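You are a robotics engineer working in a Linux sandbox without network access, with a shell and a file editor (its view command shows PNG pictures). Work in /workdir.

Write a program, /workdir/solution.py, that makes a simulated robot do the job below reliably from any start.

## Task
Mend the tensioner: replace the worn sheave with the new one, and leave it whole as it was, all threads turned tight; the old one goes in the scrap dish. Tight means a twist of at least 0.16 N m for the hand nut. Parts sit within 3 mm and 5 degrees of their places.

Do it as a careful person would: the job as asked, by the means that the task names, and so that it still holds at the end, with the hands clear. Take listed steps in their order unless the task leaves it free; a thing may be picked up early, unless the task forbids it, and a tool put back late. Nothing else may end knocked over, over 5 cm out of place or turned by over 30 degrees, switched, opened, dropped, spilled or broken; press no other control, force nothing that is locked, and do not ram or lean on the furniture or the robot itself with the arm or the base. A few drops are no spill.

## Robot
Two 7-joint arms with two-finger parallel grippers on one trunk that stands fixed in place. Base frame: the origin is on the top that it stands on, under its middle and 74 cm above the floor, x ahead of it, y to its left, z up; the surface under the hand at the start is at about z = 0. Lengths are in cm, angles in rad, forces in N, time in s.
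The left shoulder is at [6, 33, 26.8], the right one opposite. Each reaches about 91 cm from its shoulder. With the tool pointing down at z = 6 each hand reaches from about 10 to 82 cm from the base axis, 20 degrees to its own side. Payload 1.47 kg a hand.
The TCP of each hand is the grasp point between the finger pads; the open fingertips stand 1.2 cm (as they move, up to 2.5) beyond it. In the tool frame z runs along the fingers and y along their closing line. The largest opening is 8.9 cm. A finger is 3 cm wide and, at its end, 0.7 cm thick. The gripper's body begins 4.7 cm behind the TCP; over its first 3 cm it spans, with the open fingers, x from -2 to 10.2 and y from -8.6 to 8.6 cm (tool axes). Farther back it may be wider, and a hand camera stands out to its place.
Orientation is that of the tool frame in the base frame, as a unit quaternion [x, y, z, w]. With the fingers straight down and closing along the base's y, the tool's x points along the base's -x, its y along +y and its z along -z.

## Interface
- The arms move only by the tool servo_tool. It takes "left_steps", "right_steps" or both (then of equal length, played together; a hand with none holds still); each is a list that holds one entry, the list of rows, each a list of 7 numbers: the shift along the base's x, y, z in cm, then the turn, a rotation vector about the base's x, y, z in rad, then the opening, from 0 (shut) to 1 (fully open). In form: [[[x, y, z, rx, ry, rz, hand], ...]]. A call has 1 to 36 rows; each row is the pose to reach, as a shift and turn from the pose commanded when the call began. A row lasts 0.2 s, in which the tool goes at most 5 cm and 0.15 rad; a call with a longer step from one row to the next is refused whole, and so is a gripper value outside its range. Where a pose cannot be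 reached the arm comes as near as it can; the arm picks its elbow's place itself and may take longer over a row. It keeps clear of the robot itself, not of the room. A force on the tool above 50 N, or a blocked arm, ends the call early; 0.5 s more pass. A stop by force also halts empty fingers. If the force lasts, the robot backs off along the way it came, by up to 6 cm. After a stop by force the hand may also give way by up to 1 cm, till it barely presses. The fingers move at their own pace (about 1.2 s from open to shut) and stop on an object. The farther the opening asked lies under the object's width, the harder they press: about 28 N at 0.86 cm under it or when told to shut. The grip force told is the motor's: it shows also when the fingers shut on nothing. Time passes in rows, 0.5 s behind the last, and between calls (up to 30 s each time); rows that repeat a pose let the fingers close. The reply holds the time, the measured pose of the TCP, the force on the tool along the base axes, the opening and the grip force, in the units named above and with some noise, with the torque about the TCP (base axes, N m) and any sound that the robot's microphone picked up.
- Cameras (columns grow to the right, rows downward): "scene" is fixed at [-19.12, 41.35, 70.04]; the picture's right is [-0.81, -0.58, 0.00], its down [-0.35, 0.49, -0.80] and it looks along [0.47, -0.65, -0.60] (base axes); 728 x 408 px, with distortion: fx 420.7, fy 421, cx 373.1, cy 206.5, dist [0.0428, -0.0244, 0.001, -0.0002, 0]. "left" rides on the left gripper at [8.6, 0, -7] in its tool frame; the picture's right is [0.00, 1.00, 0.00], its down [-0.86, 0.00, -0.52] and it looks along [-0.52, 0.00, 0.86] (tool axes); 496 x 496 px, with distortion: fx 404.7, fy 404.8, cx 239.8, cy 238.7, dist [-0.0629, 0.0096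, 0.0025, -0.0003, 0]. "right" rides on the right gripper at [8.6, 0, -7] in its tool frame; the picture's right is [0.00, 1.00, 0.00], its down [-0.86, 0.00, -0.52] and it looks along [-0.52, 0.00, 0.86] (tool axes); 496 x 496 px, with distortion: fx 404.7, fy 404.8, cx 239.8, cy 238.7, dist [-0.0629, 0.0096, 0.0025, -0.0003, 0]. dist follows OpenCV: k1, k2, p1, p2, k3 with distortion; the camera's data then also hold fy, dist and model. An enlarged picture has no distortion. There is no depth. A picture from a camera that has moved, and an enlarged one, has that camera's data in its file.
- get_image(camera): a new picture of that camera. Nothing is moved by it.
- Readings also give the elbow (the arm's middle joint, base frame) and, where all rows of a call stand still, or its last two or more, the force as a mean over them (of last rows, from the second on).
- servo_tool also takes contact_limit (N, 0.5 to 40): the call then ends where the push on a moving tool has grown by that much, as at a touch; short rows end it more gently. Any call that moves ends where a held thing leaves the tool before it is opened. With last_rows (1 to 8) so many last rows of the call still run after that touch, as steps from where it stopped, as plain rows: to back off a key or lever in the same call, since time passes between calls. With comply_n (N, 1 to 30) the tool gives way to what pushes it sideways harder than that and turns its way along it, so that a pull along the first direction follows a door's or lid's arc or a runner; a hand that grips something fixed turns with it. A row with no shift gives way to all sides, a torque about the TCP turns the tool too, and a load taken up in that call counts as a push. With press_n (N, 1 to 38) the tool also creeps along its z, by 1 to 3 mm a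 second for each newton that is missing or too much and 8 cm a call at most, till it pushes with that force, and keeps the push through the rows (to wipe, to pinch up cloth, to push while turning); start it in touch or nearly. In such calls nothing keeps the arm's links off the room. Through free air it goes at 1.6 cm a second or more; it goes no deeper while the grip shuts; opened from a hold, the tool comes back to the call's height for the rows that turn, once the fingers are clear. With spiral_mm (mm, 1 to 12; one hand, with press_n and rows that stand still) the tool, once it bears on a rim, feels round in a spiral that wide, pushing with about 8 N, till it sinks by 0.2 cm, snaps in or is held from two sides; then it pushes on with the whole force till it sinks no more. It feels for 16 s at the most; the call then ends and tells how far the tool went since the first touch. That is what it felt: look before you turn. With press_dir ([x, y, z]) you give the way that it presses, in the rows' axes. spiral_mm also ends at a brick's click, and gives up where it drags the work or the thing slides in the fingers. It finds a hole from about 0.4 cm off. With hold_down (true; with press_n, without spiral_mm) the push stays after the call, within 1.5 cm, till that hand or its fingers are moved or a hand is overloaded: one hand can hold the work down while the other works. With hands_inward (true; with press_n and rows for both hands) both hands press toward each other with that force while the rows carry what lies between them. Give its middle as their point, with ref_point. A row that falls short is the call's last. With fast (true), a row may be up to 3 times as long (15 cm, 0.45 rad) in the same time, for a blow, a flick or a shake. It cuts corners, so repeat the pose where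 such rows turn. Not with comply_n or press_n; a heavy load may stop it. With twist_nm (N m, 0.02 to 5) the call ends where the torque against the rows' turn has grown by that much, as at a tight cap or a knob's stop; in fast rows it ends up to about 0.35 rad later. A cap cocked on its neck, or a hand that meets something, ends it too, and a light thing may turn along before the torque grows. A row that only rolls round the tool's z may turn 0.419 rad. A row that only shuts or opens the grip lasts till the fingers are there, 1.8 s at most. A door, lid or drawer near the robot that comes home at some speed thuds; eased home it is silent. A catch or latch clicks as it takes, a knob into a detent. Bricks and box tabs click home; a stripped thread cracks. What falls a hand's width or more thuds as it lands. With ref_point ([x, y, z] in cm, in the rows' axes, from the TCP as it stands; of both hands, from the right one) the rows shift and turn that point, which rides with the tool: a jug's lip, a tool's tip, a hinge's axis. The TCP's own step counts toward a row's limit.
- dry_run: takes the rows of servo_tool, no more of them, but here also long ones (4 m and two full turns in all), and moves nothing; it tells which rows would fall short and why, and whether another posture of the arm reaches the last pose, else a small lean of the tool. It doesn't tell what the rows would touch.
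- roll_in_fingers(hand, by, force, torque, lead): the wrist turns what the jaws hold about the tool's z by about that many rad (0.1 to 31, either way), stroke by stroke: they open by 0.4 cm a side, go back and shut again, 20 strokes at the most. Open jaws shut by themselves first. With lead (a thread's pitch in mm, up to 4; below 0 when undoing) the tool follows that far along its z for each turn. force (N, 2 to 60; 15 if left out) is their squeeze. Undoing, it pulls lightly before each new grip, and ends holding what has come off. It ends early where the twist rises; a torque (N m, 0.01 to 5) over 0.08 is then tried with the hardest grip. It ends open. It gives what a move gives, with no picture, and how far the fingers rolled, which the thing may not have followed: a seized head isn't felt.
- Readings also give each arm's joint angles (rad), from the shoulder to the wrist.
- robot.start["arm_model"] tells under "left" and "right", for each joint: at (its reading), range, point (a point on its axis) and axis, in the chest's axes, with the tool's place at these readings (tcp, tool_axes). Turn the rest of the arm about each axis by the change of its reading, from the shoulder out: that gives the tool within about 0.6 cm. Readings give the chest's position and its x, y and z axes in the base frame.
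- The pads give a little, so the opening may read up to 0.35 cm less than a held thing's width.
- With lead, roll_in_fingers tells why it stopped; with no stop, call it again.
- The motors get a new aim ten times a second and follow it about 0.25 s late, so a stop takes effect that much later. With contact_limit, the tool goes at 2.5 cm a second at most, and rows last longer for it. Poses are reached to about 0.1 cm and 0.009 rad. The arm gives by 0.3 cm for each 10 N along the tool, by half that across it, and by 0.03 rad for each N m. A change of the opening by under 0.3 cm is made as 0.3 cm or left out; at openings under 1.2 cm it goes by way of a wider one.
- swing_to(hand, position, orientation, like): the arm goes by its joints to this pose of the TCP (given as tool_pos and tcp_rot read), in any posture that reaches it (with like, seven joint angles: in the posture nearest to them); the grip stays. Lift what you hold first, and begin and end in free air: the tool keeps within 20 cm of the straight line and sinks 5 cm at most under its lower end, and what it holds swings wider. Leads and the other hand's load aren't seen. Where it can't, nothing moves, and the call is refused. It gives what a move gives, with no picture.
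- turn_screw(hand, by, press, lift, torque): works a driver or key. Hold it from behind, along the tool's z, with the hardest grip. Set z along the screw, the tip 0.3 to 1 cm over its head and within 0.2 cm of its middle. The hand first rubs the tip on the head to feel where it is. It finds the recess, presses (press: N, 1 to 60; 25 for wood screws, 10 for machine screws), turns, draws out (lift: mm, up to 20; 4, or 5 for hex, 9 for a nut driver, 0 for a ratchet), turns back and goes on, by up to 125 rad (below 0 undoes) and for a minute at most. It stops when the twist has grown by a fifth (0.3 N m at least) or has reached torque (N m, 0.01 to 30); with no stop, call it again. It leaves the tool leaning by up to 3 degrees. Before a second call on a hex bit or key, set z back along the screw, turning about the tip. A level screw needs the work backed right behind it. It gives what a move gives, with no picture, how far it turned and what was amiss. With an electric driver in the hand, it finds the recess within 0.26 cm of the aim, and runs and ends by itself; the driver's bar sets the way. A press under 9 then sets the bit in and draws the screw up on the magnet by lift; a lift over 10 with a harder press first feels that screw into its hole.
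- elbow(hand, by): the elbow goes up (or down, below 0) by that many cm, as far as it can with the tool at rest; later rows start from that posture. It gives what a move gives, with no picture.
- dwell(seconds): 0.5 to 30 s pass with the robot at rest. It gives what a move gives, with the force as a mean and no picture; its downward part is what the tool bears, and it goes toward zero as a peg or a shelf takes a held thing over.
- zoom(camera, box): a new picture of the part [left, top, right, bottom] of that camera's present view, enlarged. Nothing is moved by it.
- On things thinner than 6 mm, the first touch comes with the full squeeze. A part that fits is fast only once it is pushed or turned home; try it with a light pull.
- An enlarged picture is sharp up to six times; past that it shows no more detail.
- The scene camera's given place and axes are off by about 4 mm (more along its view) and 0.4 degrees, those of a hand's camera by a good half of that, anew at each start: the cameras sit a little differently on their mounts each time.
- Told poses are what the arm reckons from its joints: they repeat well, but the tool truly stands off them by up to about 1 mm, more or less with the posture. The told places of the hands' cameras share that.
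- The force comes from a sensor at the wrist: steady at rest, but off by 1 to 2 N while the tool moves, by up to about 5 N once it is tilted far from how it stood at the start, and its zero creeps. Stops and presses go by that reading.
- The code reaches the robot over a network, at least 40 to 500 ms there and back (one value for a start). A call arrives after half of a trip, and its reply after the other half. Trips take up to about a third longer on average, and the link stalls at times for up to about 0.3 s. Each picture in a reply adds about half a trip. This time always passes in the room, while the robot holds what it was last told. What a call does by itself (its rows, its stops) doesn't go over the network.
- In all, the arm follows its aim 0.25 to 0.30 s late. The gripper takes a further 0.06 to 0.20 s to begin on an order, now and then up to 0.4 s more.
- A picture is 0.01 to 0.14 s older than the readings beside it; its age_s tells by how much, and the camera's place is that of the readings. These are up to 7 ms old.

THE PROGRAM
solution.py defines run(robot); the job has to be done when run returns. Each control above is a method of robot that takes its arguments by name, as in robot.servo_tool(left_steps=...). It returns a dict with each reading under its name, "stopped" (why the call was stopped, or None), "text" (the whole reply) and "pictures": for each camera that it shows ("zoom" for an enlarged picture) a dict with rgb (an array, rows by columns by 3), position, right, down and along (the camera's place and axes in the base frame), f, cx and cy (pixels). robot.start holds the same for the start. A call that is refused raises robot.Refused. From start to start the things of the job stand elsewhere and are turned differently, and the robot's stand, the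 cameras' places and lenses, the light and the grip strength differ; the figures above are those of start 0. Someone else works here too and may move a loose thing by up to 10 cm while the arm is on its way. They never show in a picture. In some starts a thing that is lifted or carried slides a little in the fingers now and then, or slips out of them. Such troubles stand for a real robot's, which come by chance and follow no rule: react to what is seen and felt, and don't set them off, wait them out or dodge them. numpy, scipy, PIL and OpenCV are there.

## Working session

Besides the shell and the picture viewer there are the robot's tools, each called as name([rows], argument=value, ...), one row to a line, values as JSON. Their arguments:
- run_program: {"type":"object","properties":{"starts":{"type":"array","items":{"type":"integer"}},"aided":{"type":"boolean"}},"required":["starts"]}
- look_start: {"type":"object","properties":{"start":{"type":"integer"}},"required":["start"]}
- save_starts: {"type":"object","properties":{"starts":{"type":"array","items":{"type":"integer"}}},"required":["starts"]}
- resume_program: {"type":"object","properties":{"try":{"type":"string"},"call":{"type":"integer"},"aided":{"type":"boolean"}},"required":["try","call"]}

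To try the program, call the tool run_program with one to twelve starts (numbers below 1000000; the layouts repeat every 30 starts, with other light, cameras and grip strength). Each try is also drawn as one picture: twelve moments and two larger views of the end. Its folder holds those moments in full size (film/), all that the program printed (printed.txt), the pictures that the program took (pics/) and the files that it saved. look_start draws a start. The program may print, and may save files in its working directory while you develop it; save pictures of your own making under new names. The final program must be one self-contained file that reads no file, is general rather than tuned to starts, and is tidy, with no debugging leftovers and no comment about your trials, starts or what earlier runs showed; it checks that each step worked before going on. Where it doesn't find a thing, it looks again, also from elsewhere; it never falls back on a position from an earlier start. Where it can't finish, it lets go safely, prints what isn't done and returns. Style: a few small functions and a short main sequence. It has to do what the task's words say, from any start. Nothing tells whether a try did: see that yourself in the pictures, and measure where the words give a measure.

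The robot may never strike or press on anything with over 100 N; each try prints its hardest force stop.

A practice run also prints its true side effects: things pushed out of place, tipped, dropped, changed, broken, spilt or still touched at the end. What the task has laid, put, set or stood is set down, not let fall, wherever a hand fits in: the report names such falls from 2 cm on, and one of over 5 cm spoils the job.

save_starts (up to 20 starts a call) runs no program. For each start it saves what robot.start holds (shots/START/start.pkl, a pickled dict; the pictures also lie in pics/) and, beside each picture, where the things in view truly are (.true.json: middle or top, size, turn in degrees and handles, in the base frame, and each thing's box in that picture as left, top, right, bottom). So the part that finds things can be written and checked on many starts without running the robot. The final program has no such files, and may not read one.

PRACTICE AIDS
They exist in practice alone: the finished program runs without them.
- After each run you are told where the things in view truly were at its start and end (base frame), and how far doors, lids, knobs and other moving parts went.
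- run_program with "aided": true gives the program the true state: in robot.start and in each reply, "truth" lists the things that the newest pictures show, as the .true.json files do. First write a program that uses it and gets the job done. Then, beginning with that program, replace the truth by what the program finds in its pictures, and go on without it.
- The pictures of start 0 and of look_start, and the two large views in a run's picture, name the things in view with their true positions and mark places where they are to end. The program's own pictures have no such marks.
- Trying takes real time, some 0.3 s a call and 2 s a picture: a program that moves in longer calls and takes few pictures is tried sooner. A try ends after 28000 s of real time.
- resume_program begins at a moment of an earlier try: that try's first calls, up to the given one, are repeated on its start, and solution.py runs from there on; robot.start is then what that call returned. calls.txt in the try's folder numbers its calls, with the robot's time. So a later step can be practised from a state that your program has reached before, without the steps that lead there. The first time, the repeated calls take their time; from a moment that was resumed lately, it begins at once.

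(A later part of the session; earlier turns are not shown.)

```bash
cd /workdir && cat src/c_map.py src/d_hand.py
```

```text
CELL = 0.5
GRID = np.stack(np.meshgrid(np.arange(-15, 110, CELL), np.arange(-90, 90, CELL), [0.0], indexing="ij"), -1)[:, :, 0]
PLACES = GRID[::3, ::3].reshape(-1, 3)
TRUNK = [(np.zeros(3), 6.5, 13.0), (np.array([2.0, 0, 0]), 2.5, 99.0)]  # middle, radius and top of its foot and pole


def tinted(colour):
    def test(view):
        low, high = np.transpose(colour)
        hsv = cv2.cvtColor(view.rgb, cv2.COLOR_RGB2HSV)
        hsv[..., 0] = (hsv[..., 0] - low[0]) % 360 + low[0]
        return ((hsv >= low) & (hsv <= high)).all(2)
    return test


def largest(mask):
    labels, _ = ndimage.label(mask)
    return labels == 1 + np.bincount(labels.ravel(), minlength=2)[1:].argmax()


def bare(view):
    """The pixels that show the bare table: its widest smooth, grey stretch."""
    log = np.log(cv2.GaussianBlur(view.rgb, (0, 0), 1.5) + 0.02)
    grey = log.mean(2)
    plain = (np.ptp(log, axis=2) < 0.16) & (grey > -0.7) & (grey < 0.3) & (np.hypot(*np.gradient(grey)) < 0.02)
    return largest(ndimage.binary_opening(plain, iterations=4))


def share(views, test, z):
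    """For each cell of the grid at this height, the share of the pictures in which it passes the test."""
    passed, shown = 0.0, 0.5
    for view in views:
        masks = np.dstack([test(view) & view.shown, view.shown]).astype(np.float32)
        cells = np.nan_to_num(view.sample(masks, GRID + z * UP))
        passed, shown = passed + cells[..., 0], shown + cells[..., 1]
    return passed / shown


def ring(cells, inner, outer):
    """The mean of a map over a ring round each cell."""
    n = int(outer / CELL)
    radius = np.hypot(*np.mgrid[-n:n + 1, -n:n + 1]) * CELL
    kernel = ((radius >= inner) & (radius <= outer)).astype(np.float32)
    return cv2.filter2D(cells.astype(np.float32), -1, kernel / kernel.sum(), borderType=cv2.BORDER_CONSTANT)


def peak(score, least):
    return GRID.reshape(-1, 3)[score.argmax()].copy() if score.max() > least else None


def read(cells, points):
    index = np.moveaxis((points - GRID[0, 0])[..., :2] / CELL, -1, 0)
    return ndimage.map_coordinates(cells, index, order=1)


def find_dish(views):
    return peak(ring(share(views, tinted(RED), 1.5), 0, 7.5), 0.45)


class Bench:
    """Where the things stand and where the table is free."""

    def __init__(self, views):
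        table = share(views, bare, 0.0)
        lit = ring(share(views, tinted(LEMON), 15.5), 0, 0.6) * ring(share(views, tinted(ORANGE), 11.2), 2.5, 4.2)
        self.axle, self.dish = peak(lit, 0.2), find_dish(views)
        self.spare = peak(ring(share(views, tinted(ORANGE), 0.9), 1.7, 4.2) * ring(table, 5.5, 7.5), 0.3)
        self.missing = [name for name, place in
                        (("tensioner", self.axle), ("scrap dish", self.dish), ("new sheave", self.spare)) if place is None]
        if self.missing:
            return
        link = share(views, tinted(NAVY), 12.6) * (span(GRID - self.axle) < 8)
        self.post = bearing(((GRID - self.axle) * link[..., None]).sum((0, 1)))
        free = largest(ndimage.binary_closing(table > 0.25, iterations=2) | (span(GRID - self.spare) < 6))
        self.room = ndimage.distance_transform_edt(free) * CELL
        known = (span(GRID - self.axle - 2 * heading(self.post)) < 12) | (span(GRID - self.dish) < 11.5) | (span(GRID) < 11)
        tall = ndimage.binary_opening(~(free | known), iterations=2, border_value=1)
        self.to_tall = ndimage.distance_transform_edt(~tall) * CELL
        self.loose = []  # the parts that lie on the table
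        self.shunned = []  # places where a part couldn't be laid
        self.hubs = []  # where the sheaves were seen on the axle
        self.top = 16.1  # of what is on the axle

    def clearance(self, points, targets, margin, other_arm):
        """How far each row of points is from the things, but for the one that its target is in.

        Whatever wasn't seen to be bare table or a known thing counts as tall, and away from the
        tensioner as wider by the margin, since it may get shifted.
        """
        way = heading(self.post)
        discs = [(self.axle + 2 * way, 9.0, 2.2), (self.axle, 4.5, self.top), (self.axle, 1.0, STUD_TOP),
                 (self.axle + POST_GAP * way, 0.5, POST_TOP), (self.dish, 9.0, 3.0), *TRUNK]
        discs += [(part.place, part.kind.radius, part.kind.height) for part in self.loose]
        gaps = [(span(points - middle) - radius + 99 * (span(targets - middle) < radius)[:, None], top)
                for middle, radius, top in discs]
        gaps += [(read(self.to_tall, points) - np.clip(span(points - self.axle) - 12, 0, margin), 28.0),
                 (np.min([span(points - middle) for middle in other_arm], 0) - 12.5, 99.0)]
        return np.min([np.hypot(np.maximum(gap, 0), np.maximum(points[..., 2] - top, 0)) for gap, top in gaps], 0)

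    def find(self, views, part):
        """Notes where a lost part shows: a patch of its colour that is no other part, with ground round it."""
        kind = part.kind
        for view in views:
            view.hide_column(at_height(self.axle, 2.2), 4.8, self.top)
        cells = share(views, tinted(kind.colour), kind.height / 2)
        for other in self.loose:
            cells *= (other is part) | (span(GRID - other.place) > other.kind.radius + 0.5)
        ground = np.maximum(share(views, bare, 0.0), (span(GRID - self.dish) < 9) | (span(GRID - self.axle) < 10))
        place = peak(ring(cells, 0, kind.radius) * ring(ground, kind.radius + 1, kind.radius + 2.5), 0.15)
        LOG("find", kind.name, place)
        if place is not None:
            offsets = GRID - place
            weights = cells * (span(offsets) < kind.radius + 1)
            part.yaw = np.angle((weights * (offsets[..., 0] + 1j * offsets[..., 1]) ** 2).sum()) / 2
            part.place, part.lost = at_height(place, DISH_FLOOR * (span(place - self.dish) < 6.5)), False


# ---------------------------------------------------------------- moving

WHOLE, NEAR = [0, 0, 496, 496], [100, 160, 380, 440]  # boxes of a hand's picture
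FULL_OPENING, FINGER_TIP = 8.9, 2.52
HIGH = 18.5  # finger tips this high carry any part over the tensioner
# Balls (x, y, z, radius) in the tool's frame that cover the fingers, the palm, the camera and the body.
BALLS = np.array([(x, side * y, z, radius) for side in (-1, 1) for x, y, z, radius in (
    (0, 2.5, 1.5, 1.0), (0, 4, -2.5, 2.2), (0, 3.5, -7, 3.5), (8, 2.5, -8, 2.5), (0, 5, -25, 5.5))]
    + [(0, 0, -12, 5.5), (0, 0, -18, 5.5), (0, 0, -25, 6)])


def attitude(azimuth, tilt):
    """The tool pointing down, its top leant by tilt toward the azimuth, its camera on the far side."""
    return Rotation.from_euler("ZY", np.stack(np.broadcast_arrays(azimuth, tilt + np.pi), -1))


def pinch(tilt):
    """The point in the tool's frame that is on a held part's axis, level with the fingers' lowest edge."""
    return np.array([-1.5, 0, FINGER_TIP]) + np.interp(tilt, [0, LEAN], [1.5, 0.18]) * np.array(
        [np.cos(tilt), 0, np.sin(tilt)])


class Hand:
    """One arm. Its point is the pinch point; its turn is its azimuth counted from the way to its shoulder."""

    def __init__(self, robot, side):
        self.robot, self.side, self.reply, self.other = robot, side, robot.start, None
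        self.sign = 1 if side == "left" else -1
        self.shoulder = np.array([6.0, 33.0 * self.sign, 26.8])
        self.opening, self.tilt, self.usual_turn = FULL_OPENING, 0.0, 0.4 * self.sign
        self.table_colour, self.mount_error = None, np.zeros(3)
        self.load, self.grip = None, 0.0  # the part that it holds, and how far its point is above that part's foot
        self.home, self.resting, self.sounds = None, False, ""

    def reading(self, name):
        return np.array(self.reply[f"{self.side}_{name}"])

    rotation = property(lambda self: Rotation.from_quat(self.reading("tcp_rot")))
    point = property(lambda self: self.reading("tool_pos") + self.rotation.apply(pinch(self.tilt)))
    foot = property(lambda self: self.point - self.grip * UP)
    azimuth = property(lambda self: bearing(self.rotation.apply([0, 1, 0])) - np.pi / 2)
    width = property(lambda self: float(self.reading("gripper_width")))
    force = property(lambda self: self.reading("contact_force"))
    empty = property(lambda self: self.width < self.opening + 0.4)

    def inward(self, points):
        return bearing(self.shoulder - points)

    def turn(self):
        wrist = self.sign * self.reading("joint angles")[6] if self.tilt == 0 else 0.0
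        return wrist + wrap(self.azimuth - self.inward(self.point) - wrist)

    def rows(self, rows, **options):
        """Plays rows of shift and turn. Gives the reason if they were cut short."""
        steps = [[*map(float, row), self.opening / FULL_OPENING] for row in rows]
        self.reply = self.robot.servo_tool(**{f"{self.side}_steps": [steps]}, **options)
        self.resting, self.sounds = False, self.sounds + str(self.reply.get("heard", ""))
        if self.load and self.empty:
            raise Retry(f"the {self.load.kind.name} slipped out of the fingers")
        return self.reply["stopped"]

    def follow(self, places, rotations, **options):
        for first in range(0, len(places), 36):
            some = slice(first, first + 36)
            turns = (rotations[some] * self.rotation.inv()).as_rotvec()
            if self.rows(np.hstack([places[some] - self.reading("tool_pos"), turns]), **options):
                break
        return self.reply["stopped"]

    def go(self, point, rotation=None, step=3.0, **options):
        """Takes the pinch point straight there, step cm a row."""
        start, now = self.point, self.rotation
        swing = np.zeros(3) if rotation is None else (rotation * now.inv()).as_rotvec()
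        count = int(max(np.linalg.norm(point - start) / step, np.linalg.norm(swing) / 0.1)) + 1
        done = np.arange(1, count + 1)[:, None] / count
        rotations = Rotation.from_rotvec(done * swing) * now
        return self.follow(start + done * (point - start) - rotations.apply(pinch(self.tilt)), rotations, **options)

    def rise(self, by, step, **options):
        return self.go(self.point + by * UP, step=step, **options)

    def roll(self, angle, pitch=0.0, **options):
        """Turns the upright tool about its own axis, rising by the pitch with each turn."""
        done = np.linspace(0, angle, int(abs(angle) / 0.4) + 2)[1:, None]
        return self.rows(done * [0, 0, pitch / (2 * np.pi), 0, 0, 1], **options)

    def roll_in_fingers(self, angle, **options):
        """Screws the nut between the fingers in by the robot's short strokes. Gives the reason if it stopped."""
        self.reply = self.robot.roll_in_fingers(
            hand=self.side, by=angle, force=30, lead=float(np.copysign(10 * PITCH, angle)), **options)
        self.opening = NUT.width - 1.2 if self.holds(NUT) else self.width
        return self.reply["stopped"]

    def set_opening(self, opening):
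        self.opening = float(np.clip(opening, 0, FULL_OPENING))
        self.rows([np.zeros(6)])

    def holds(self, kind):
        return abs(self.width - kind.width) < 0.4

    def arc(self, point, turn, tilt):
        """Points, turns and tilts of a way to this pose that goes round the shoulder."""
        start = np.array([span(self.point - self.shoulder), bearing(self.point - self.shoulder), self.point[2],
                          self.turn(), self.tilt])
        change = np.array([span(point - self.shoulder), bearing(point - self.shoulder), point[2], turn, tilt]) - start
        length = np.linalg.norm(change[:3] * [1, start[0] + max(change[0], 0), 1])
        count = int(max(length / 3.5, (abs(change[1] + change[3]) + abs(change[4])) / 0.12)) + 2
        reach, angle, z, turns, tilts = (start + np.linspace(0, 1, count + 1)[1:, None] * change).T
        return at_height(self.shoulder, 0) + reach[:, None] * heading(angle) + z[:, None] * UP, turns, tilts

    def swing(self, point, turn, tilt):
        points, turns, tilts = self.arc(point, turn, tilt)
        rotations = attitude(self.inward(points) + turns, tilts)
        self.tilt = tilt
        return self.follow(points - rotations.apply([pinch(each) for each in tilts]), rotations)

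    def ease(self, bench, points, turns, tilt, margin=0.0):
        """By how many cm each pose is clear of the things and inside the arm's range."""
        axes = attitude(self.inward(points) + turns, tilt).as_matrix()
        balls = points[:, None] + np.einsum("nij,kj->nki", axes, BALLS[:, :3] - pinch(tilt))
        flange, along = balls[:, -1], axes[:, :, 2]
        back = heading(self.inward(flange))
        back -= along * (back * along).sum(1, keepdims=True)
        wrist = flange + 7.6 * back / np.linalg.norm(back, axis=1, keepdims=True)
        stretch = np.linalg.norm(wrist - self.shoulder, axis=1)
        balls = np.concatenate([balls, wrist[:, None]], 1)
        other_arm = np.linspace(self.other.shoulder + [2, 0, 0], self.other.home, 3)
        clear = bench.clearance(balls, points, margin, other_arm) - np.r_[BALLS[:, 3], 6]
        return np.min([clear.min(1), 64.5 - stretch, (stretch - 17) / 2], 0)

    def best_turns(self, bench, points, tilt, turns=np.linspace(-2.2, 2.2, 23)):
        """For each point the best of these turns, its ease, and a merit that also counts how usual it is."""
        ease = np.array([self.ease(bench, points, np.full(len(points), turn), tilt) for turn in turns])
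        merit = np.minimum(ease, 3) - 0.6 * np.abs(turns - self.usual_turn)[:, None]
        return turns[merit.argmax(0)], ease[merit.argmax(0), np.arange(len(points))], merit.max(0)

    def best_turn(self, bench, kind, place):
        """The turn at which to hold such a part at this place, and its ease."""
        return [values[0] for values in self.best_turns(bench, place[None] + kind.grip * UP, kind.tilt)[:2]]

    def travel(self, bench, point, turn, tilt):
        """Goes up, across at the lowest height that is clear, and down to the point."""
        if span(point - self.point) > 3 or abs(turn - self.turn()) > 0.3 or tilt != self.tilt:
            points, turns, tilts = self.arc(point, turn, tilt)
            heights = max(HIGH, point[2]) + np.arange(0, 17, 4)
            ease = [min(self.ease(bench, at_height(each, z)[None], one[None], lean, 10.0)[0]
                        for each, one, lean in zip(points, turns, tilts)) for z in heights]
            z = heights[np.minimum(ease, 0.5).argmax()]
            LOG("travel", self.side, at_height(point, z), turn, np.array(ease), self.reading("joint angles"))
            if self.point[2] < z - 1 and self.rise(z - self.point[2], 3.0) or self.swing(at_height(point, z), turn, tilt):
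                raise Retry(f"the {self.side} arm was stopped on its way")
        if self.go(point, attitude(self.inward(point) + turn, tilt), 2.0) or np.linalg.norm(self.point - point) > 1:
            raise Retry(f"the {self.side} hand fell short")

    def picture(self, box):
        return self.robot.zoom(camera=self.side, box=box)["pictures"]["zoom"]

    def look(self, box=NEAR):
        return View(self.picture(box), self.table_colour, self.mount_error)
```

```bash
cd /workdir && cat src/e_job.py; cat src/z_dev.py; cat build.sh
```

```text
# ---------------------------------------------------------------- finding things

LOOKOUT = 42.5
STROKE = 2.3  # the wrist turns the nut this far to either side


def panorama(hand):
    """Pictures all round from where the hand is, taken by turning its wrist."""
    here, pictures = at_height(hand.point, LOOKOUT), []
    hand.opening = FULL_OPENING
    hand.go(here)
    for turn in np.copysign(1, hand.turn()) * np.linspace(2.7, -2.7, 8):
        hand.swing(here, turn, 0.0)
        pictures.append(hand.picture(WHOLE))
    hand.swing(here, 0.0, 0.0)
    if hand.table_colour is None:
        hand.table_colour = np.median([picture["rgb"][:200:4, ::4] for picture in pictures], (0, 1, 2))
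    views = [View(picture, hand.table_colour, hand.mount_error) for picture in pictures]
    fingers = ndimage.binary_dilation(np.max([view.rgb for view in views], (0, 3)) < 0.5, iterations=3)
    for view in views:
        view.shown = ~fingers
    return views


def survey(hands):
    views = [view for hand in hands for view in panorama(hand)]
    bench = Bench(views)
    for hand in hands:
        if bench.missing:
            hand.swing(at_height(hand.shoulder, LOOKOUT) + [42, 0, 0], 0.0, 0.0)
            views += panorama(hand)
            bench = Bench(views)
    if bench.missing:
        raise Stuck("can't find the " + ", nor the ".join(bench.missing))
    return bench


def choose_home(hand, bench):
    """A place for the idle hand: up and out to its own side, as far as the table was seen to be free there."""
    places = at_height(hand.shoulder, LOOKOUT) + 29 * heading(hand.sign * np.linspace(0, 1.4, 8))
    return places[np.flatnonzero(np.r_[True, read(bench.room, places[1:]) > 7])[-1]]


def retire(hand, bench):
    if not hand.resting:
        hand.travel(bench, hand.home, 0.0, 0.0)
        hand.resting = True


def look_round(hand, bench, near):
    """Panoramas from over the free table: near this place first, then from elsewhere, then by the other hand."""
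    for looker in (hand, hand.other):
        in_range = (np.abs(span(PLACES - looker.shoulder) - 42) < 13) & (PLACES[:, 0] > 18)
        places = PLACES[in_range & (read(bench.room, PLACES) > 8)]
        for _ in range(2):
            if len(places):
                lookout = places[span(places - near).argmin()]
                places = places[span(places - lookout) > 20]
                retire(looker.other, bench)
                looker.travel(bench, at_height(lookout, LOOKOUT), 0.0, 0.0)
                yield panorama(looker)


def seek(hand, bench, part):
    for views in look_round(hand, bench, part.place):
        bench.find(views, part)
        if not part.lost:
            return
    raise Stuck(f"can't find the {part.kind.name}")


def seek_dish(hand, bench):
    for views in look_round(hand, bench, bench.dish):
        place = find_dish(views)
        LOG("dish", place)
        if place is not None:
            bench.dish = place
            return
    raise Stuck("can't find the scrap dish")


def calibrate(hand, bench):
    """Looks at the cap from all sides: what turns with the hand is its camera's error, the rest is the axle."""
    cap, over = at_height(bench.axle, STACK[-1][1]), at_height(bench.axle, HIGH)
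    hand.travel(bench, over, -2.0, 0.0)
    terms, found = [], []
    for turn in (-2.0, 0.0, 2.0, 1.0, -1.0):
        hand.swing(over, turn, 0.0)
        view = hand.look()
        pose = view.measure(CAP, cap, 0.0, 2.0)
        if pose is not None:
            terms.append(np.hstack([np.eye(2), -hand.rotation.as_matrix()[:2, :2]]))
            found.append(pose[:2])
        if len(found) == 3:
            solved = np.linalg.lstsq(np.vstack(terms), np.concatenate(found), rcond=None)[0]
            LOG("calibrate", solved, np.vstack(terms) @ solved - np.concatenate(found))
            bench.axle = at_height(solved, 0.0)
            hand.mount_error = view.axes @ hand.rotation.apply([*solved[2:], 0])
            return
    raise Stuck("can't make out the cap")


# ---------------------------------------------------------------- choosing hands and places

def spots(bench, kind, hand):
    """The places on the bare table with room for such a part, with the hand's turn at each and a merit."""
    room = np.min([read(bench.room, PLACES), span(PLACES - bench.dish) - 9]
                  + [span(PLACES - place) - 4 for place in bench.shunned]
                  + [span(PLACES - part.place) - part.kind.radius for part in bench.loose], 0)
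    places = PLACES[room > max(kind.radius + 1.5, 4.0)]
    turns, _, merit = hand.best_turns(bench, places + kind.grip * UP, kind.tilt, hand.usual_turn + np.linspace(-0.8, 0.8, 5))
    awkward = np.maximum(np.abs(span(places - hand.shoulder) - 49) - 12, 0)
    hemmed = np.maximum(16 - read(bench.to_tall, places), 0)
    return places, turns, merit - 0.12 * awkward - 0.08 * hemmed - 0.03 * span(places - bench.axle)


def free_spot(bench, kind, hand, for_other):
    """The best place and turn to lay such a part, if need be where the other hand can get it too."""
    places, turns, merit = spots(bench, kind, hand)
    if for_other:
        merit = merit + hand.other.best_turns(bench, places + kind.grip * UP, kind.tilt)[2] - 0.04 * np.abs(places[:, 1])
    LOG("spot", kind.name, places[merit.argmax()], turns[merit.argmax()], merit.max())
    return places[merit.argmax()], turns[merit.argmax()]


def choose_worker(hands, bench):
    """The hand that works best at the axle, leaning away from the guard post, and has room to lay parts."""
    merits = []
    low, high = (np.tile(at_height(bench.axle, z), (31, 1)) for z in (6.0, HIGH))
    for hand in hands:
        turns = wrap(bench.post + np.pi + np.linspace(-1.5, 1.5, 31) - hand.inward(bench.axle))
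        leaning = np.minimum(hand.ease(bench, low, turns, LEAN), hand.ease(bench, high, turns, LEAN))
        merit = np.minimum(leaning, 2.0) - np.abs(np.abs(turns) - 0.45)
        hand.usual_turn = turns[merit.argmax()]
        upright = hand.ease(bench, high, np.linspace(-STROKE, STROKE, 31), 0.0).min()
        room = np.sort(spots(bench, SHEAVE, hand)[2])[-150:].mean()
        merits.append(merit.max() + 2 * min(upright, 2.0) + room)
        LOG("worker", hand.side, hand.usual_turn, leaning[merit.argmax()], merit.max(), upright, room, merits[-1])
    worker = hands[np.argmax(merits)]
    worker.other.usual_turn = 0.0
    return worker


def suits(hand, bench, kind, place):
    """Whether this hand, not the other, is to handle such a part at this place."""
    own, others = (each.best_turn(bench, kind, place)[1] for each in (hand, hand.other))
    LOG("suits", hand.side, place, own, others)
    return own > 1 or own > others - 1


# ---------------------------------------------------------------- taking and laying

def grasp(hand, part):
    """Comes down from just over a part and shuts on it."""
    grip = part.place + part.kind.grip * UP
    hand.go(grip, step=0.25, contact_limit=4)
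    LOG("grasp", hand.point - grip, hand.force, hand.reply["stopped"])
    if hand.point[2] < grip[2] + 0.3:
        hand.set_opening(part.kind.width - 1.2)
    LOG("shut", hand.width, hand.point - grip, hand.force)
    if not hand.holds(part.kind):
        let_go(hand, part)
        raise Retry(f"the fingers missed the {part.kind.name}")
    hand.grip, hand.sounds = hand.point[2] - part.place[2], ""


def let_go(hand, part):
    hand.load = None
    hand.set_opening(part.kind.width + 1.2)
    hand.rise(3.0, 1.0)


def take_up(hand, bench, part):
    """Picks a part up from the table, once a close look has found it right under the hand."""
    kind = part.kind
    hand.opening = kind.width + 1.6
    for _ in range(3):
        turn = hand.best_turn(bench, kind, part.place)[0]
        if kind is LINK:
            turn += wrap(2 * (part.yaw - hand.inward(part.place) - turn)) / 2
        hand.travel(bench, part.place + (kind.grip + 3.2) * UP, turn, kind.tilt)
        pose = hand.look().measure(kind, part.place, hand.azimuth + np.pi, 2.0)
        if pose is None:
            break
        error = span(pose[:3] - part.place) + (kind is LINK) * 10 * abs(wrap(pose[3] - hand.azimuth - np.pi))
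        part.place, part.yaw = pose[:3], pose[3]
        if error < 0.6:
            grasp(hand, part)
            hand.load = part
            return bench.loose.remove(part)
    part.lost = True
    raise Retry(f"the {kind.name} isn't where it was")


def lower(hand, bench, place, turn):
    """Lowers the held part till it touches. Gives whether that was at this place's height."""
    hand.travel(bench, place + (hand.grip + 3.4) * UP, turn, hand.tilt)
    touched = hand.go(place + (hand.grip - 0.7) * UP, step=0.15, contact_limit=3)
    LOG("laid", hand.foot - place, hand.force, hand.width, touched)
    if not touched:
        raise Retry("there is nothing to lay it on")
    return hand.foot[2] < place[2] + 0.9


def leave(hand, bench, part, z):
    part.place, part.yaw = at_height(hand.point, z), hand.azimuth + np.pi
    bench.loose.append(part)
    let_go(hand, part)


def park(hand, bench, part, for_other=False):
    """Sets the held part down on the table; at a second place if something is in the way at the first."""
    for _ in range(2):
        place, turn = free_spot(bench, part.kind, hand, for_other)
        bench.shunned.append(place)
        part.lost = not lower(hand, bench, place, turn)
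        if not part.lost:
            bench.shunned.pop()
            break
    leave(hand, bench, part, 0.0)


def hand_over(hand, bench, part):
    park(hand, bench, part, for_other=True)


def scrap(hand, bench, part):
    """Sets the held sheave in the dish, by way of the table and the other hand if that is out of reach."""
    floor = at_height(bench.dish, DISH_FLOOR)
    if not suits(hand, bench, SHEAVE, floor):
        hand_over(hand, bench, part)
        return carry(hand.other, bench, part, scrap)
    if lower(hand, bench, floor, hand.best_turn(bench, SHEAVE, floor)[0]):
        leave(hand, bench, part, DISH_FLOOR)
        hand.rise(12.0, 3.0)
        view = hand.look(WHOLE)
        red, shown = np.nansum(view.round_about(np.float32(np.dstack([tinted(RED)(view), view.shown])), part.place + UP, 5.5), 0)
        LOG("in dish", red, shown)
        if red > 0.6 * shown:
            return
    else:
        park(hand, bench, part)
    seek_dish(hand, bench)
    raise Retry("the scrap dish isn't where it was")


def put_aside(hand, bench, part):
    (scrap if part.worn else park)(hand, bench, part)


# ---------------------------------------------------------------- work at the axle

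def spin(hand, turns, **options):
    """Turns the gripped nut in long strokes of the wrist; turns above 0 undo it. Ends with the fingers open."""
    left, end = abs(turns) * 2 * np.pi, np.copysign(STROKE, turns)
    while True:
        stroke = min(abs(end - hand.turn()), left)
        stopped = hand.roll(np.copysign(stroke, turns), PITCH, **options)
        LOG("stroke", stroke, hand.foot, hand.force, hand.reading("wrist_torque"), hand.reading("joint angles")[6])
        hand.set_opening(NUT.width + 0.8)
        left -= stroke
        if stopped or left < 1:
            return hand.roll(hand.usual_turn - hand.turn())
        hand.roll(-end - hand.turn())
        hand.set_opening(NUT.width - 0.9)


def unscrew(hand, nut):
    spin(hand, THREAD / PITCH + 0.5)
    for _ in range(5):
        hand.go(nut.seat + (THREAD + NUT.grip - 0.15) * UP, attitude(hand.azimuth, 0.0), 0.2)
        hand.roll_in_fingers(-4 * np.pi)
        LOG("unscrew", hand.point, hand.width)
        if hand.holds(NUT):
            return
    raise Stuck("the nut doesn't come off")


def tighten(hand, nut):
    hand.load = None
    spin(hand, 0.8 - THREAD / PITCH, twist_nm=0.12)
    for _ in range(4):
        hand.go(nut.seat + (NUT.grip + 0.3) * UP, attitude(hand.azimuth, 0.0), 0.2)
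        stopped = hand.roll_in_fingers(4 * np.pi, torque=TORQUE)
        LOG("screw", hand.point, hand.width)
        if stopped:
            break
    let_go(hand, nut)
    pose = hand.look().measure(NUT, nut.seat, 0.0, 1.0)
    if "torque" not in str(stopped) or pose is None or span(pose[:3] - nut.seat) > 0.3:
        raise Retry("the nut isn't down and tight")


def press_home(hand, cap):
    """Pushes the cap with the shut finger tips till it snaps on."""
    let_go(hand, cap)
    hand.set_opening(0.0)
    hand.go(cap.seat + (CAP.height - 0.3) * UP, step=0.15, contact_limit=4)
    for _ in range(12):
        if "snap" in hand.sounds or hand.force[2] > 38:
            break
        hand.rise(-0.3, 0.1)
        LOG("press", hand.point, hand.force)
    hand.rise(4.0, 0.5)
    if "snap" not in hand.sounds:
        raise Retry("the cap didn't snap on")


def axle_turn(hand, bench, part):
    return wrap(bench.post + np.pi - hand.inward(part.seat)) if part.kind is LINK else hand.usual_turn


def inspect(hand, bench, part):
    """Measures the topmost part from just above, and sees whether it is the worn sheave."""
    kind = part.kind
    for aside in (0.0, 0.25, -0.25):
        hand.travel(bench, part.seat + (kind.grip + 2.5) * UP, axle_turn(hand, bench, part) + aside, kind.tilt)
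        view = hand.look()
        pose = view.measure(kind, part.seat, bench.post, 0.45)
        if pose is not None:
            break
    else:
        part.mounted, part.lost, part.place = False, True, at_height(part.seat, 0.0)
        bench.loose.append(part)
        raise Retry(f"the {kind.name} isn't on the axle")
    if kind is LINK:
        bench.post = pose[3]
        part.seat = at_height(bench.axle, part.seat[2]) + POST_GAP / 2 * heading(bench.post)
        hand.go(at_height(part.seat, hand.point[2]), attitude(bench.post + np.pi, 0.0))
    if kind is SHEAVE:
        bench.hubs.append(pose[:3])
        hand.mount_error = hand.mount_error - view.axes @ view.excess
        redness = np.nanpercentile(view.round_about(view.rgb, pose[:3] + 0.9 * UP, 4.05)[:, 0], 70)
        LOG("colour", redness)
        part.worn = part.worn or not part.lost and redness < 1.33
    part.place, part.lost = pose[:3] if kind.tilt else part.seat, False


def take_off(hand, bench, part):
    """Lifts the topmost part off the axle."""
    kind = part.kind
    hand.opening, bench.top = kind.width + 1.2, part.seat[2] + kind.height
    inspect(hand, bench, part)
    grasp(hand, part)
    if kind is NUT:
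        unscrew(hand, part)
    hand.load = part
    if kind is CAP:
        hand.rise(1.8, 0.1)
    if hand.rise(STUD_TOP + 0.8 - hand.foot[2], 0.3, contact_limit=15):
        let_go(hand, part)
        raise Retry(f"the {kind.name} catches on the axle")
    LOG("lifted", hand.foot, hand.force, hand.width)
    part.mounted, bench.top = False, part.seat[2]


def pose_in_hand(hand, part):
    """The held part's pose. If it seems to have slid it is to be taken afresh, but not twice running."""
    view, gripped = hand.look(), np.r_[hand.foot, hand.azimuth + np.pi]
    pose = view.measure(part.kind, gripped[:3], gripped[3], 0.0)
    as_gripped = pose is not None and abs(view.excess[2]) < 0.45
    part.doubted = not as_gripped and not part.doubted
    if part.doubted:
        raise Retry(f"the {part.kind.name} has slid in the fingers")
    return pose if as_gripped else gripped


def slide_down(hand, part, z):
    """Lowers the held part along the axle to this height, feeling for the way where it catches."""
    for _ in range(3):
        hand.go(at_height(hand.point, z + hand.grip - 0.7), step=0.2, contact_limit=6)
        LOG("lower", hand.foot, hand.force, hand.reply["stopped"])
        if hand.foot[2] < z + 0.4:
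            return
        hand.rows([np.zeros(6)] * 3, press_n=5, spiral_mm=3, press_dir=[0, 0, -1])
        LOG("spiral", hand.foot, hand.force)
    raise Retry(f"the {part.kind.name} doesn't go down the axle")


def put_on(hand, bench, part):
    """Brings the held part to its seat and makes it fast."""
    kind = part.kind
    if kind.tilt:
        part.seat = at_height(np.median(bench.hubs, 0), part.seat[2])
    hand.travel(bench, at_height(part.seat, STUD_TOP + 1.2 + hand.grip), axle_turn(hand, bench, part), kind.tilt)
    pose = pose_in_hand(hand, part)
    righting = Rotation.from_rotvec((kind is LINK) * (bench.post - pose[3]) * UP)
    hand.go(at_height(part.seat, STUD_TOP + 0.3) + righting.apply(hand.point - pose[:3]), righting * hand.rotation, 0.25)
    slide_down(hand, part, part.seat[2] + THREAD * (kind is NUT))
    part.mounted, bench.top = True, part.seat[2] + kind.height
    {NUT: tighten, CAP: press_home}.get(kind, let_go)(hand, part)


# ---------------------------------------------------------------- the job

def recover(hand, bench, part):
    """After trouble: notes where a part that got away is to be looked for, and takes the hand up."""
    if hand.load and hand.empty:
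        part.mounted, part.lost = span(hand.point - part.seat) < 1.5, True
        if not part.mounted:
            part.place = at_height(hand.point, 0.0)
            bench.loose.append(part)
        let_go(hand, part)
    hand.rise(max(HIGH - hand.point[2], 1.0), 0.5, contact_limit=15)


def carry(hand, bench, part, deliver):
    """Gets a part and delivers it, starting afresh whenever that goes wrong."""
    for attempt in range(7):
        try:
            if attempt:
                recover(hand, bench, part)
            if hand.load:
                park(hand, bench, part)
            if part.lost and not part.mounted:
                seek(hand, bench, part)
            if not part.mounted and not suits(hand, bench, part.kind, part.place):
                carry(hand.other, bench, part, hand_over)
            retire(hand.other, bench)
            (take_off if part.mounted else take_up)(hand, bench, part)
            return deliver(hand, bench, part)
        except Retry as trouble:
            print(f"Trying again: {trouble}.")
            LOG("RETRY", str(trouble), hand.point)
    raise Stuck(f"the {part.kind.name} can't be brought to its place")


def strip(hand, bench):
    """Takes parts off till the worn sheave is in the dish. Gives them in the order in which they came off."""
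    parts = []
    for kind, z in reversed(STACK):
        seat = at_height(bench.axle, z) + (kind is LINK) * POST_GAP / 2 * heading(bench.post)
        parts.append(Part(kind, seat, seat, mounted=True))
        carry(hand, bench, parts[-1], put_aside)
        if parts[-1].worn:
            return parts
    raise Stuck("no sheave looks worn")


def mend(hands, bench):
    spare = Part(SHEAVE, bench.spare)
    bench.loose.append(spare)
    for hand in hands:
        hand.home = choose_home(hand, bench)
    hand = choose_worker(hands, bench)
    retire(hand.other, bench)
    calibrate(hand, bench)
    *kept, worn = strip(hand, bench)
    spare.seat = worn.seat
    for part in [spare, *reversed(kept)]:
        carry(hand, bench, part, put_on)
    retire(hand, bench)


def give_up(hands, bench):
    """Sets down what is held and takes the hands clear, as far as that can be done."""
    for hand in hands:
        try:
            if hand.load:
                hand.rise(max(HIGH - hand.point[2], 1.0), 0.5, contact_limit=15)
                park(hand, bench, hand.load)
            retire(hand, bench)
        except Retry as trouble:
            print(f"The {hand.side} hand isn't clear: {trouble}.")


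def run(robot):
    hands, bench = [Hand(robot, "left"), Hand(robot, "right")], None
    hands[0].other, hands[1].other = hands[::-1]
    try:
        bench = survey(hands)
        mend(hands, bench)
        print("The tensioner is mended and the worn sheave is in the scrap dish.")
    except (Stuck, Retry, robot.Refused) as trouble:
        print(f"Not done, the tensioner isn't mended: {trouble}.")
        if bench:
            give_up(hands, bench)


# ======== development only
import pickle, os, time, traceback, json
from PIL import Image
np.set_printoptions(precision=2, suppress=True, linewidth=220)
_DEV = {'n': 0, 'ims': [], 'f': None, 'clock': 0, 't0': time.time()}
def LOG(*a, view=None, item=None):
    a = [round(float(x), 2) if isinstance(x, (float, np.floating)) else (x[:70] if isinstance(x, str) else x) for x in a]
    print(f"[{_DEV['n']} {_DEV['clock']:.0f}s {time.time()-_DEV['t0']:.0f}r]", *a, file=_DEV['f'], flush=True)
    if view is not None:
        im = (view.rgb * 110).clip(0, 255).astype(np.uint8); size = 260
        q = view.project(view.trace(*item)[0]); c = (q.min(0) + q.max(0)) / 2; h = max(np.ptp(q, axis=0).max() * .7, 20)
        k = size / (2 * h); M = np.array([[k, 0, size / 2 - k * c[0]], [0, k, size / 2 - k * c[1]]])
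        im = cv2.warpAffine(im, M, (size, size), flags=cv2.INTER_CUBIC)
        for x in q:
            x = M @ np.r_[x, 1]
            if np.abs(x).max() < 1e4: cv2.circle(im, (int(x[0] * 16), int(x[1] * 16)), 14, (0, 255, 0), -1, cv2.LINE_AA, 4)
        cv2.putText(im, f"{_DEV['n']} {a[1]} {a[3]}", (3, 14), 0, .45, (255, 255, 255), 1)
        _DEV['ims'].append(im)
class _Tape:
    """records replies; replays those of an earlier try up to a call"""
    def __init__(s, robot, tape=None):
        s.robot, s.Refused, s.old, s.tape = robot, robot.Refused, tape or [], []
        s.start = s.old[0] if s.old else robot.start
        s.tape.append(s.pack(s.start))
    def pack(s, r):
        r = dict(r); r['pictures'] = {k: {**p, 'rgb': p['rgb'] if p['rgb'].ndim == 1 else cv2.imencode('.png', p['rgb'])[1].ravel()} for k, p in r.get('pictures', {}).items()}
        return r
    def __getattr__(s, name):
        def call(**k):
            _DEV['n'] += 1
            if _DEV['n'] < len(s.old):
                r = dict(s.old[_DEV['n']]); assert r['_name'] == name, (name, r['_name'], _DEV['n'])
                r['pictures'] = {a: {**p, 'rgb': cv2.imdecode(p['rgb'], 1)} for a, p in r['pictures'].items()}
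            else:
                r = getattr(s.robot, name)(**k); r['_name'] = name; r['_args'] = k
            s.tape.append(s.pack(r)); _DEV['clock'] = r.get('clock', _DEV['clock'])
            odd = [l for l in r['text'].split('\n') if not l.startswith(('left_', 'right_', 'chest', 'clock')) and 'allow a turn' not in l and 'as much as was asked' not in l]
            if odd and name != 'zoom': print(f"[{_DEV['n']}]   >>", ' | '.join(odd)[:260], file=_DEV['f'], flush=True)
            return r
        return call
_run = run
def run(robot):
    _DEV['f'] = open('log.txt', 'w')
    old = None
    if REPLAY: old = pickle.load(open(f'/workdir/{REPLAY[0]}/tape.pkl', 'rb'))[:REPLAY[1] + 1]
    t = _Tape(robot, old)
    try: _run(t)
    except Exception: traceback.print_exc(file=_DEV['f']); print('CRASH', traceback.format_exc()[-300:])
    _DEV['f'].flush()
    pickle.dump(t.tape, open('tape.pkl', 'wb'))
    ims = _DEV['ims']
    if ims:
        while len(ims) % 7: ims.append(ims[0] * 0)
        Image.fromarray(np.vstack([np.hstack(ims[i:i + 7]) for i in range(0, len(ims), 7)])).save('fits.png')
#!/bin/bash
# build.sh [try call]  -> development solution.py
cat src/a_head.py src/b_view.py src/c_map.py src/d_hand.py src/e_job.py src/z_dev.py > solution.py
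if [ -n "$1" ]; then echo "REPLAY = ('$1', $2)" >> solution.py; else echo "REPLAY = None" >> solution.py; fi
python3 -m py_compile solution.py
```

```bash
cd /workdir && ls runs | tr '\n' ' '; echo; for d in runs/02[3-6]*; do echo -n "$d: "; grep -h " colour " $d/log.txt | awk '{printf "%s ", $NF}'; echo; done; cat sub.py tp.py x3.py x4.py
```

```text
003_start4 004_start0 005_start0 006_start17 007_start17 008_start17 009_start17 010_start17 011_start17 012_start0 012_start1 012_start12 012_start13 012_start14 012_start22 012_start25 012_start3 012_start5 012_start6 012_start7 012_start9 013_start0 014_start17 015_start17 016_start17 017_start17 018_start17 019_start17 020_start0 020_start1 020_start3 020_start4 020_start5 020_start6 020_start7 020_start9 021_start0 021_start5 022_start12 023_start12 024_start10 024_start11 024_start15 024_start16 024_start18 024_start19 024_start2 024_start20 024_start21 024_start23 024_start24 024_start8 025_start26 025_start27 025_start28 025_start29 026_start30 026_start33 026_start35 026_start36 026_start42 026_start48 
runs/023_start12: 
runs/024_start10: 
runs/024_start11: 
runs/024_start15: 
runs/024_start16: 
runs/024_start18: 
runs/024_start19: 
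runs/024_start2: 
runs/024_start20: 
runs/024_start21: 
runs/024_start23: 
runs/024_start24: 
runs/024_start8: 
runs/025_start26: 
runs/025_start27: 
runs/025_start28: 
runs/025_start29: 
runs/026_start30: 1.75 1.73 1.01 
runs/026_start33: 1.65 1.63 0.91 1.64 
runs/026_start35: 1.42 1.52 0.92 
runs/026_start36: 1.74 1.71 0.95 
runs/026_start42: 1.48 1.46 0.89 
runs/026_start48: 1.77 1.76 0.86 
def sub(p,a,b):
    s=open(p).read(); assert s.count(a)==1,(p,a,s.count(a)); open(p,'w').write(s.replace(a,b))
A,B,C,D,E=['src/'+x for x in ('a_head.py','b_view.py','c_map.py','d_hand.py','e_job.py')]
import pickle, cv2, numpy as np
from PIL import Image
def tape(run):
    return pickle.load(open(f'runs/{run}/tape.pkl','rb'))
def pic(t,n,key='zoom'):
    p=dict(t[n]['pictures'][key]); p['rgb']=cv2.imdecode(p['rgb'],1); return p

import re
def _run(robot):
    L, R = Hand(robot, "left"), Hand(robot, "right")
    out = []
    def dry(hand, points, turns, tilt):
        rot = attitude(hand.inward(points) + turns, tilt)
        places = points - rot.apply(pinch(tilt))
        rows = np.hstack([places - hand.reading("tool_pos"), (rot * hand.rotation.inv()).as_rotvec(), np.full((len(points), 1), 0.5)])
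        text = robot.robot.dry_run(**{f"{hand.side}_steps": [rows.tolist()]})['text']
        m = re.search(r'short: row ([\d, ]+) \(row \d+: ([^;]*)', text)
        bad = [int(x) - 1 for x in m[1].split(',')] if m else []
        ch = 'x' if not m else 'o' if 'other arm' in m[2] else 'b' if 'body' in m[2] else 's' if 'itself' in m[2] else 'x'
        if ch == 'x' and m: print(m[2], file=_DEV['f'])
        return ''.join(ch if i in bad else '.' for i in range(len(points)))
    R.go(at_height(R.point, 42.5)); L.go(at_height(L.point, 42.5))
    R.swing(R.point, 0.0, 0.0); L.swing(L.point, 0.0, 0.0)
    for H, O in ((R, L), (L, R)):
        O.swing(at_height(O.shoulder, LOOKOUT) + 29 * heading(np.array(O.sign * 1.4)), 0.0, 0.0)
        H.swing(np.array([30, -12, 30.]), 0, 0)
        print('==', H.side, file=_DEV['f'])
        for axle in ((23, -25), (23, -20), (28, -25), (28, -20), (23, -15), (28, -15), (23, -10), (23, -5)):
            for z, tilt in ((21, 0), (13.3, 0), (6, LEAN), (12, LEAN), (18.5, LEAN)):
                res = []
                for end in (-2.4, 2.4):
                    turns = np.linspace(0, end, 13)
                    pts = np.tile([*axle, z], (len(turns), 1)).astype(float)
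                    res.append(dry(H, pts, turns, tilt))
                s = res[0][:0:-1] + res[1]
                print(axle, '%4.1f %.1f' % (z, tilt), s[:12], s[12], s[13:], 'inward %d' % np.degrees(H.inward(pts[0])), file=_DEV['f'], flush=True)
                out.append((H.side, axle, z, tilt, s))
    pickle.dump(out, open('reach.pkl', 'wb'))

def _run(robot):
    hands = [Hand(robot, "left"), Hand(robot, "right")]
    hands[0].other, hands[1].other = hands[::-1]
    b = survey(hands)
    print(b.axle, b.dish, b.spare, b.post)
```

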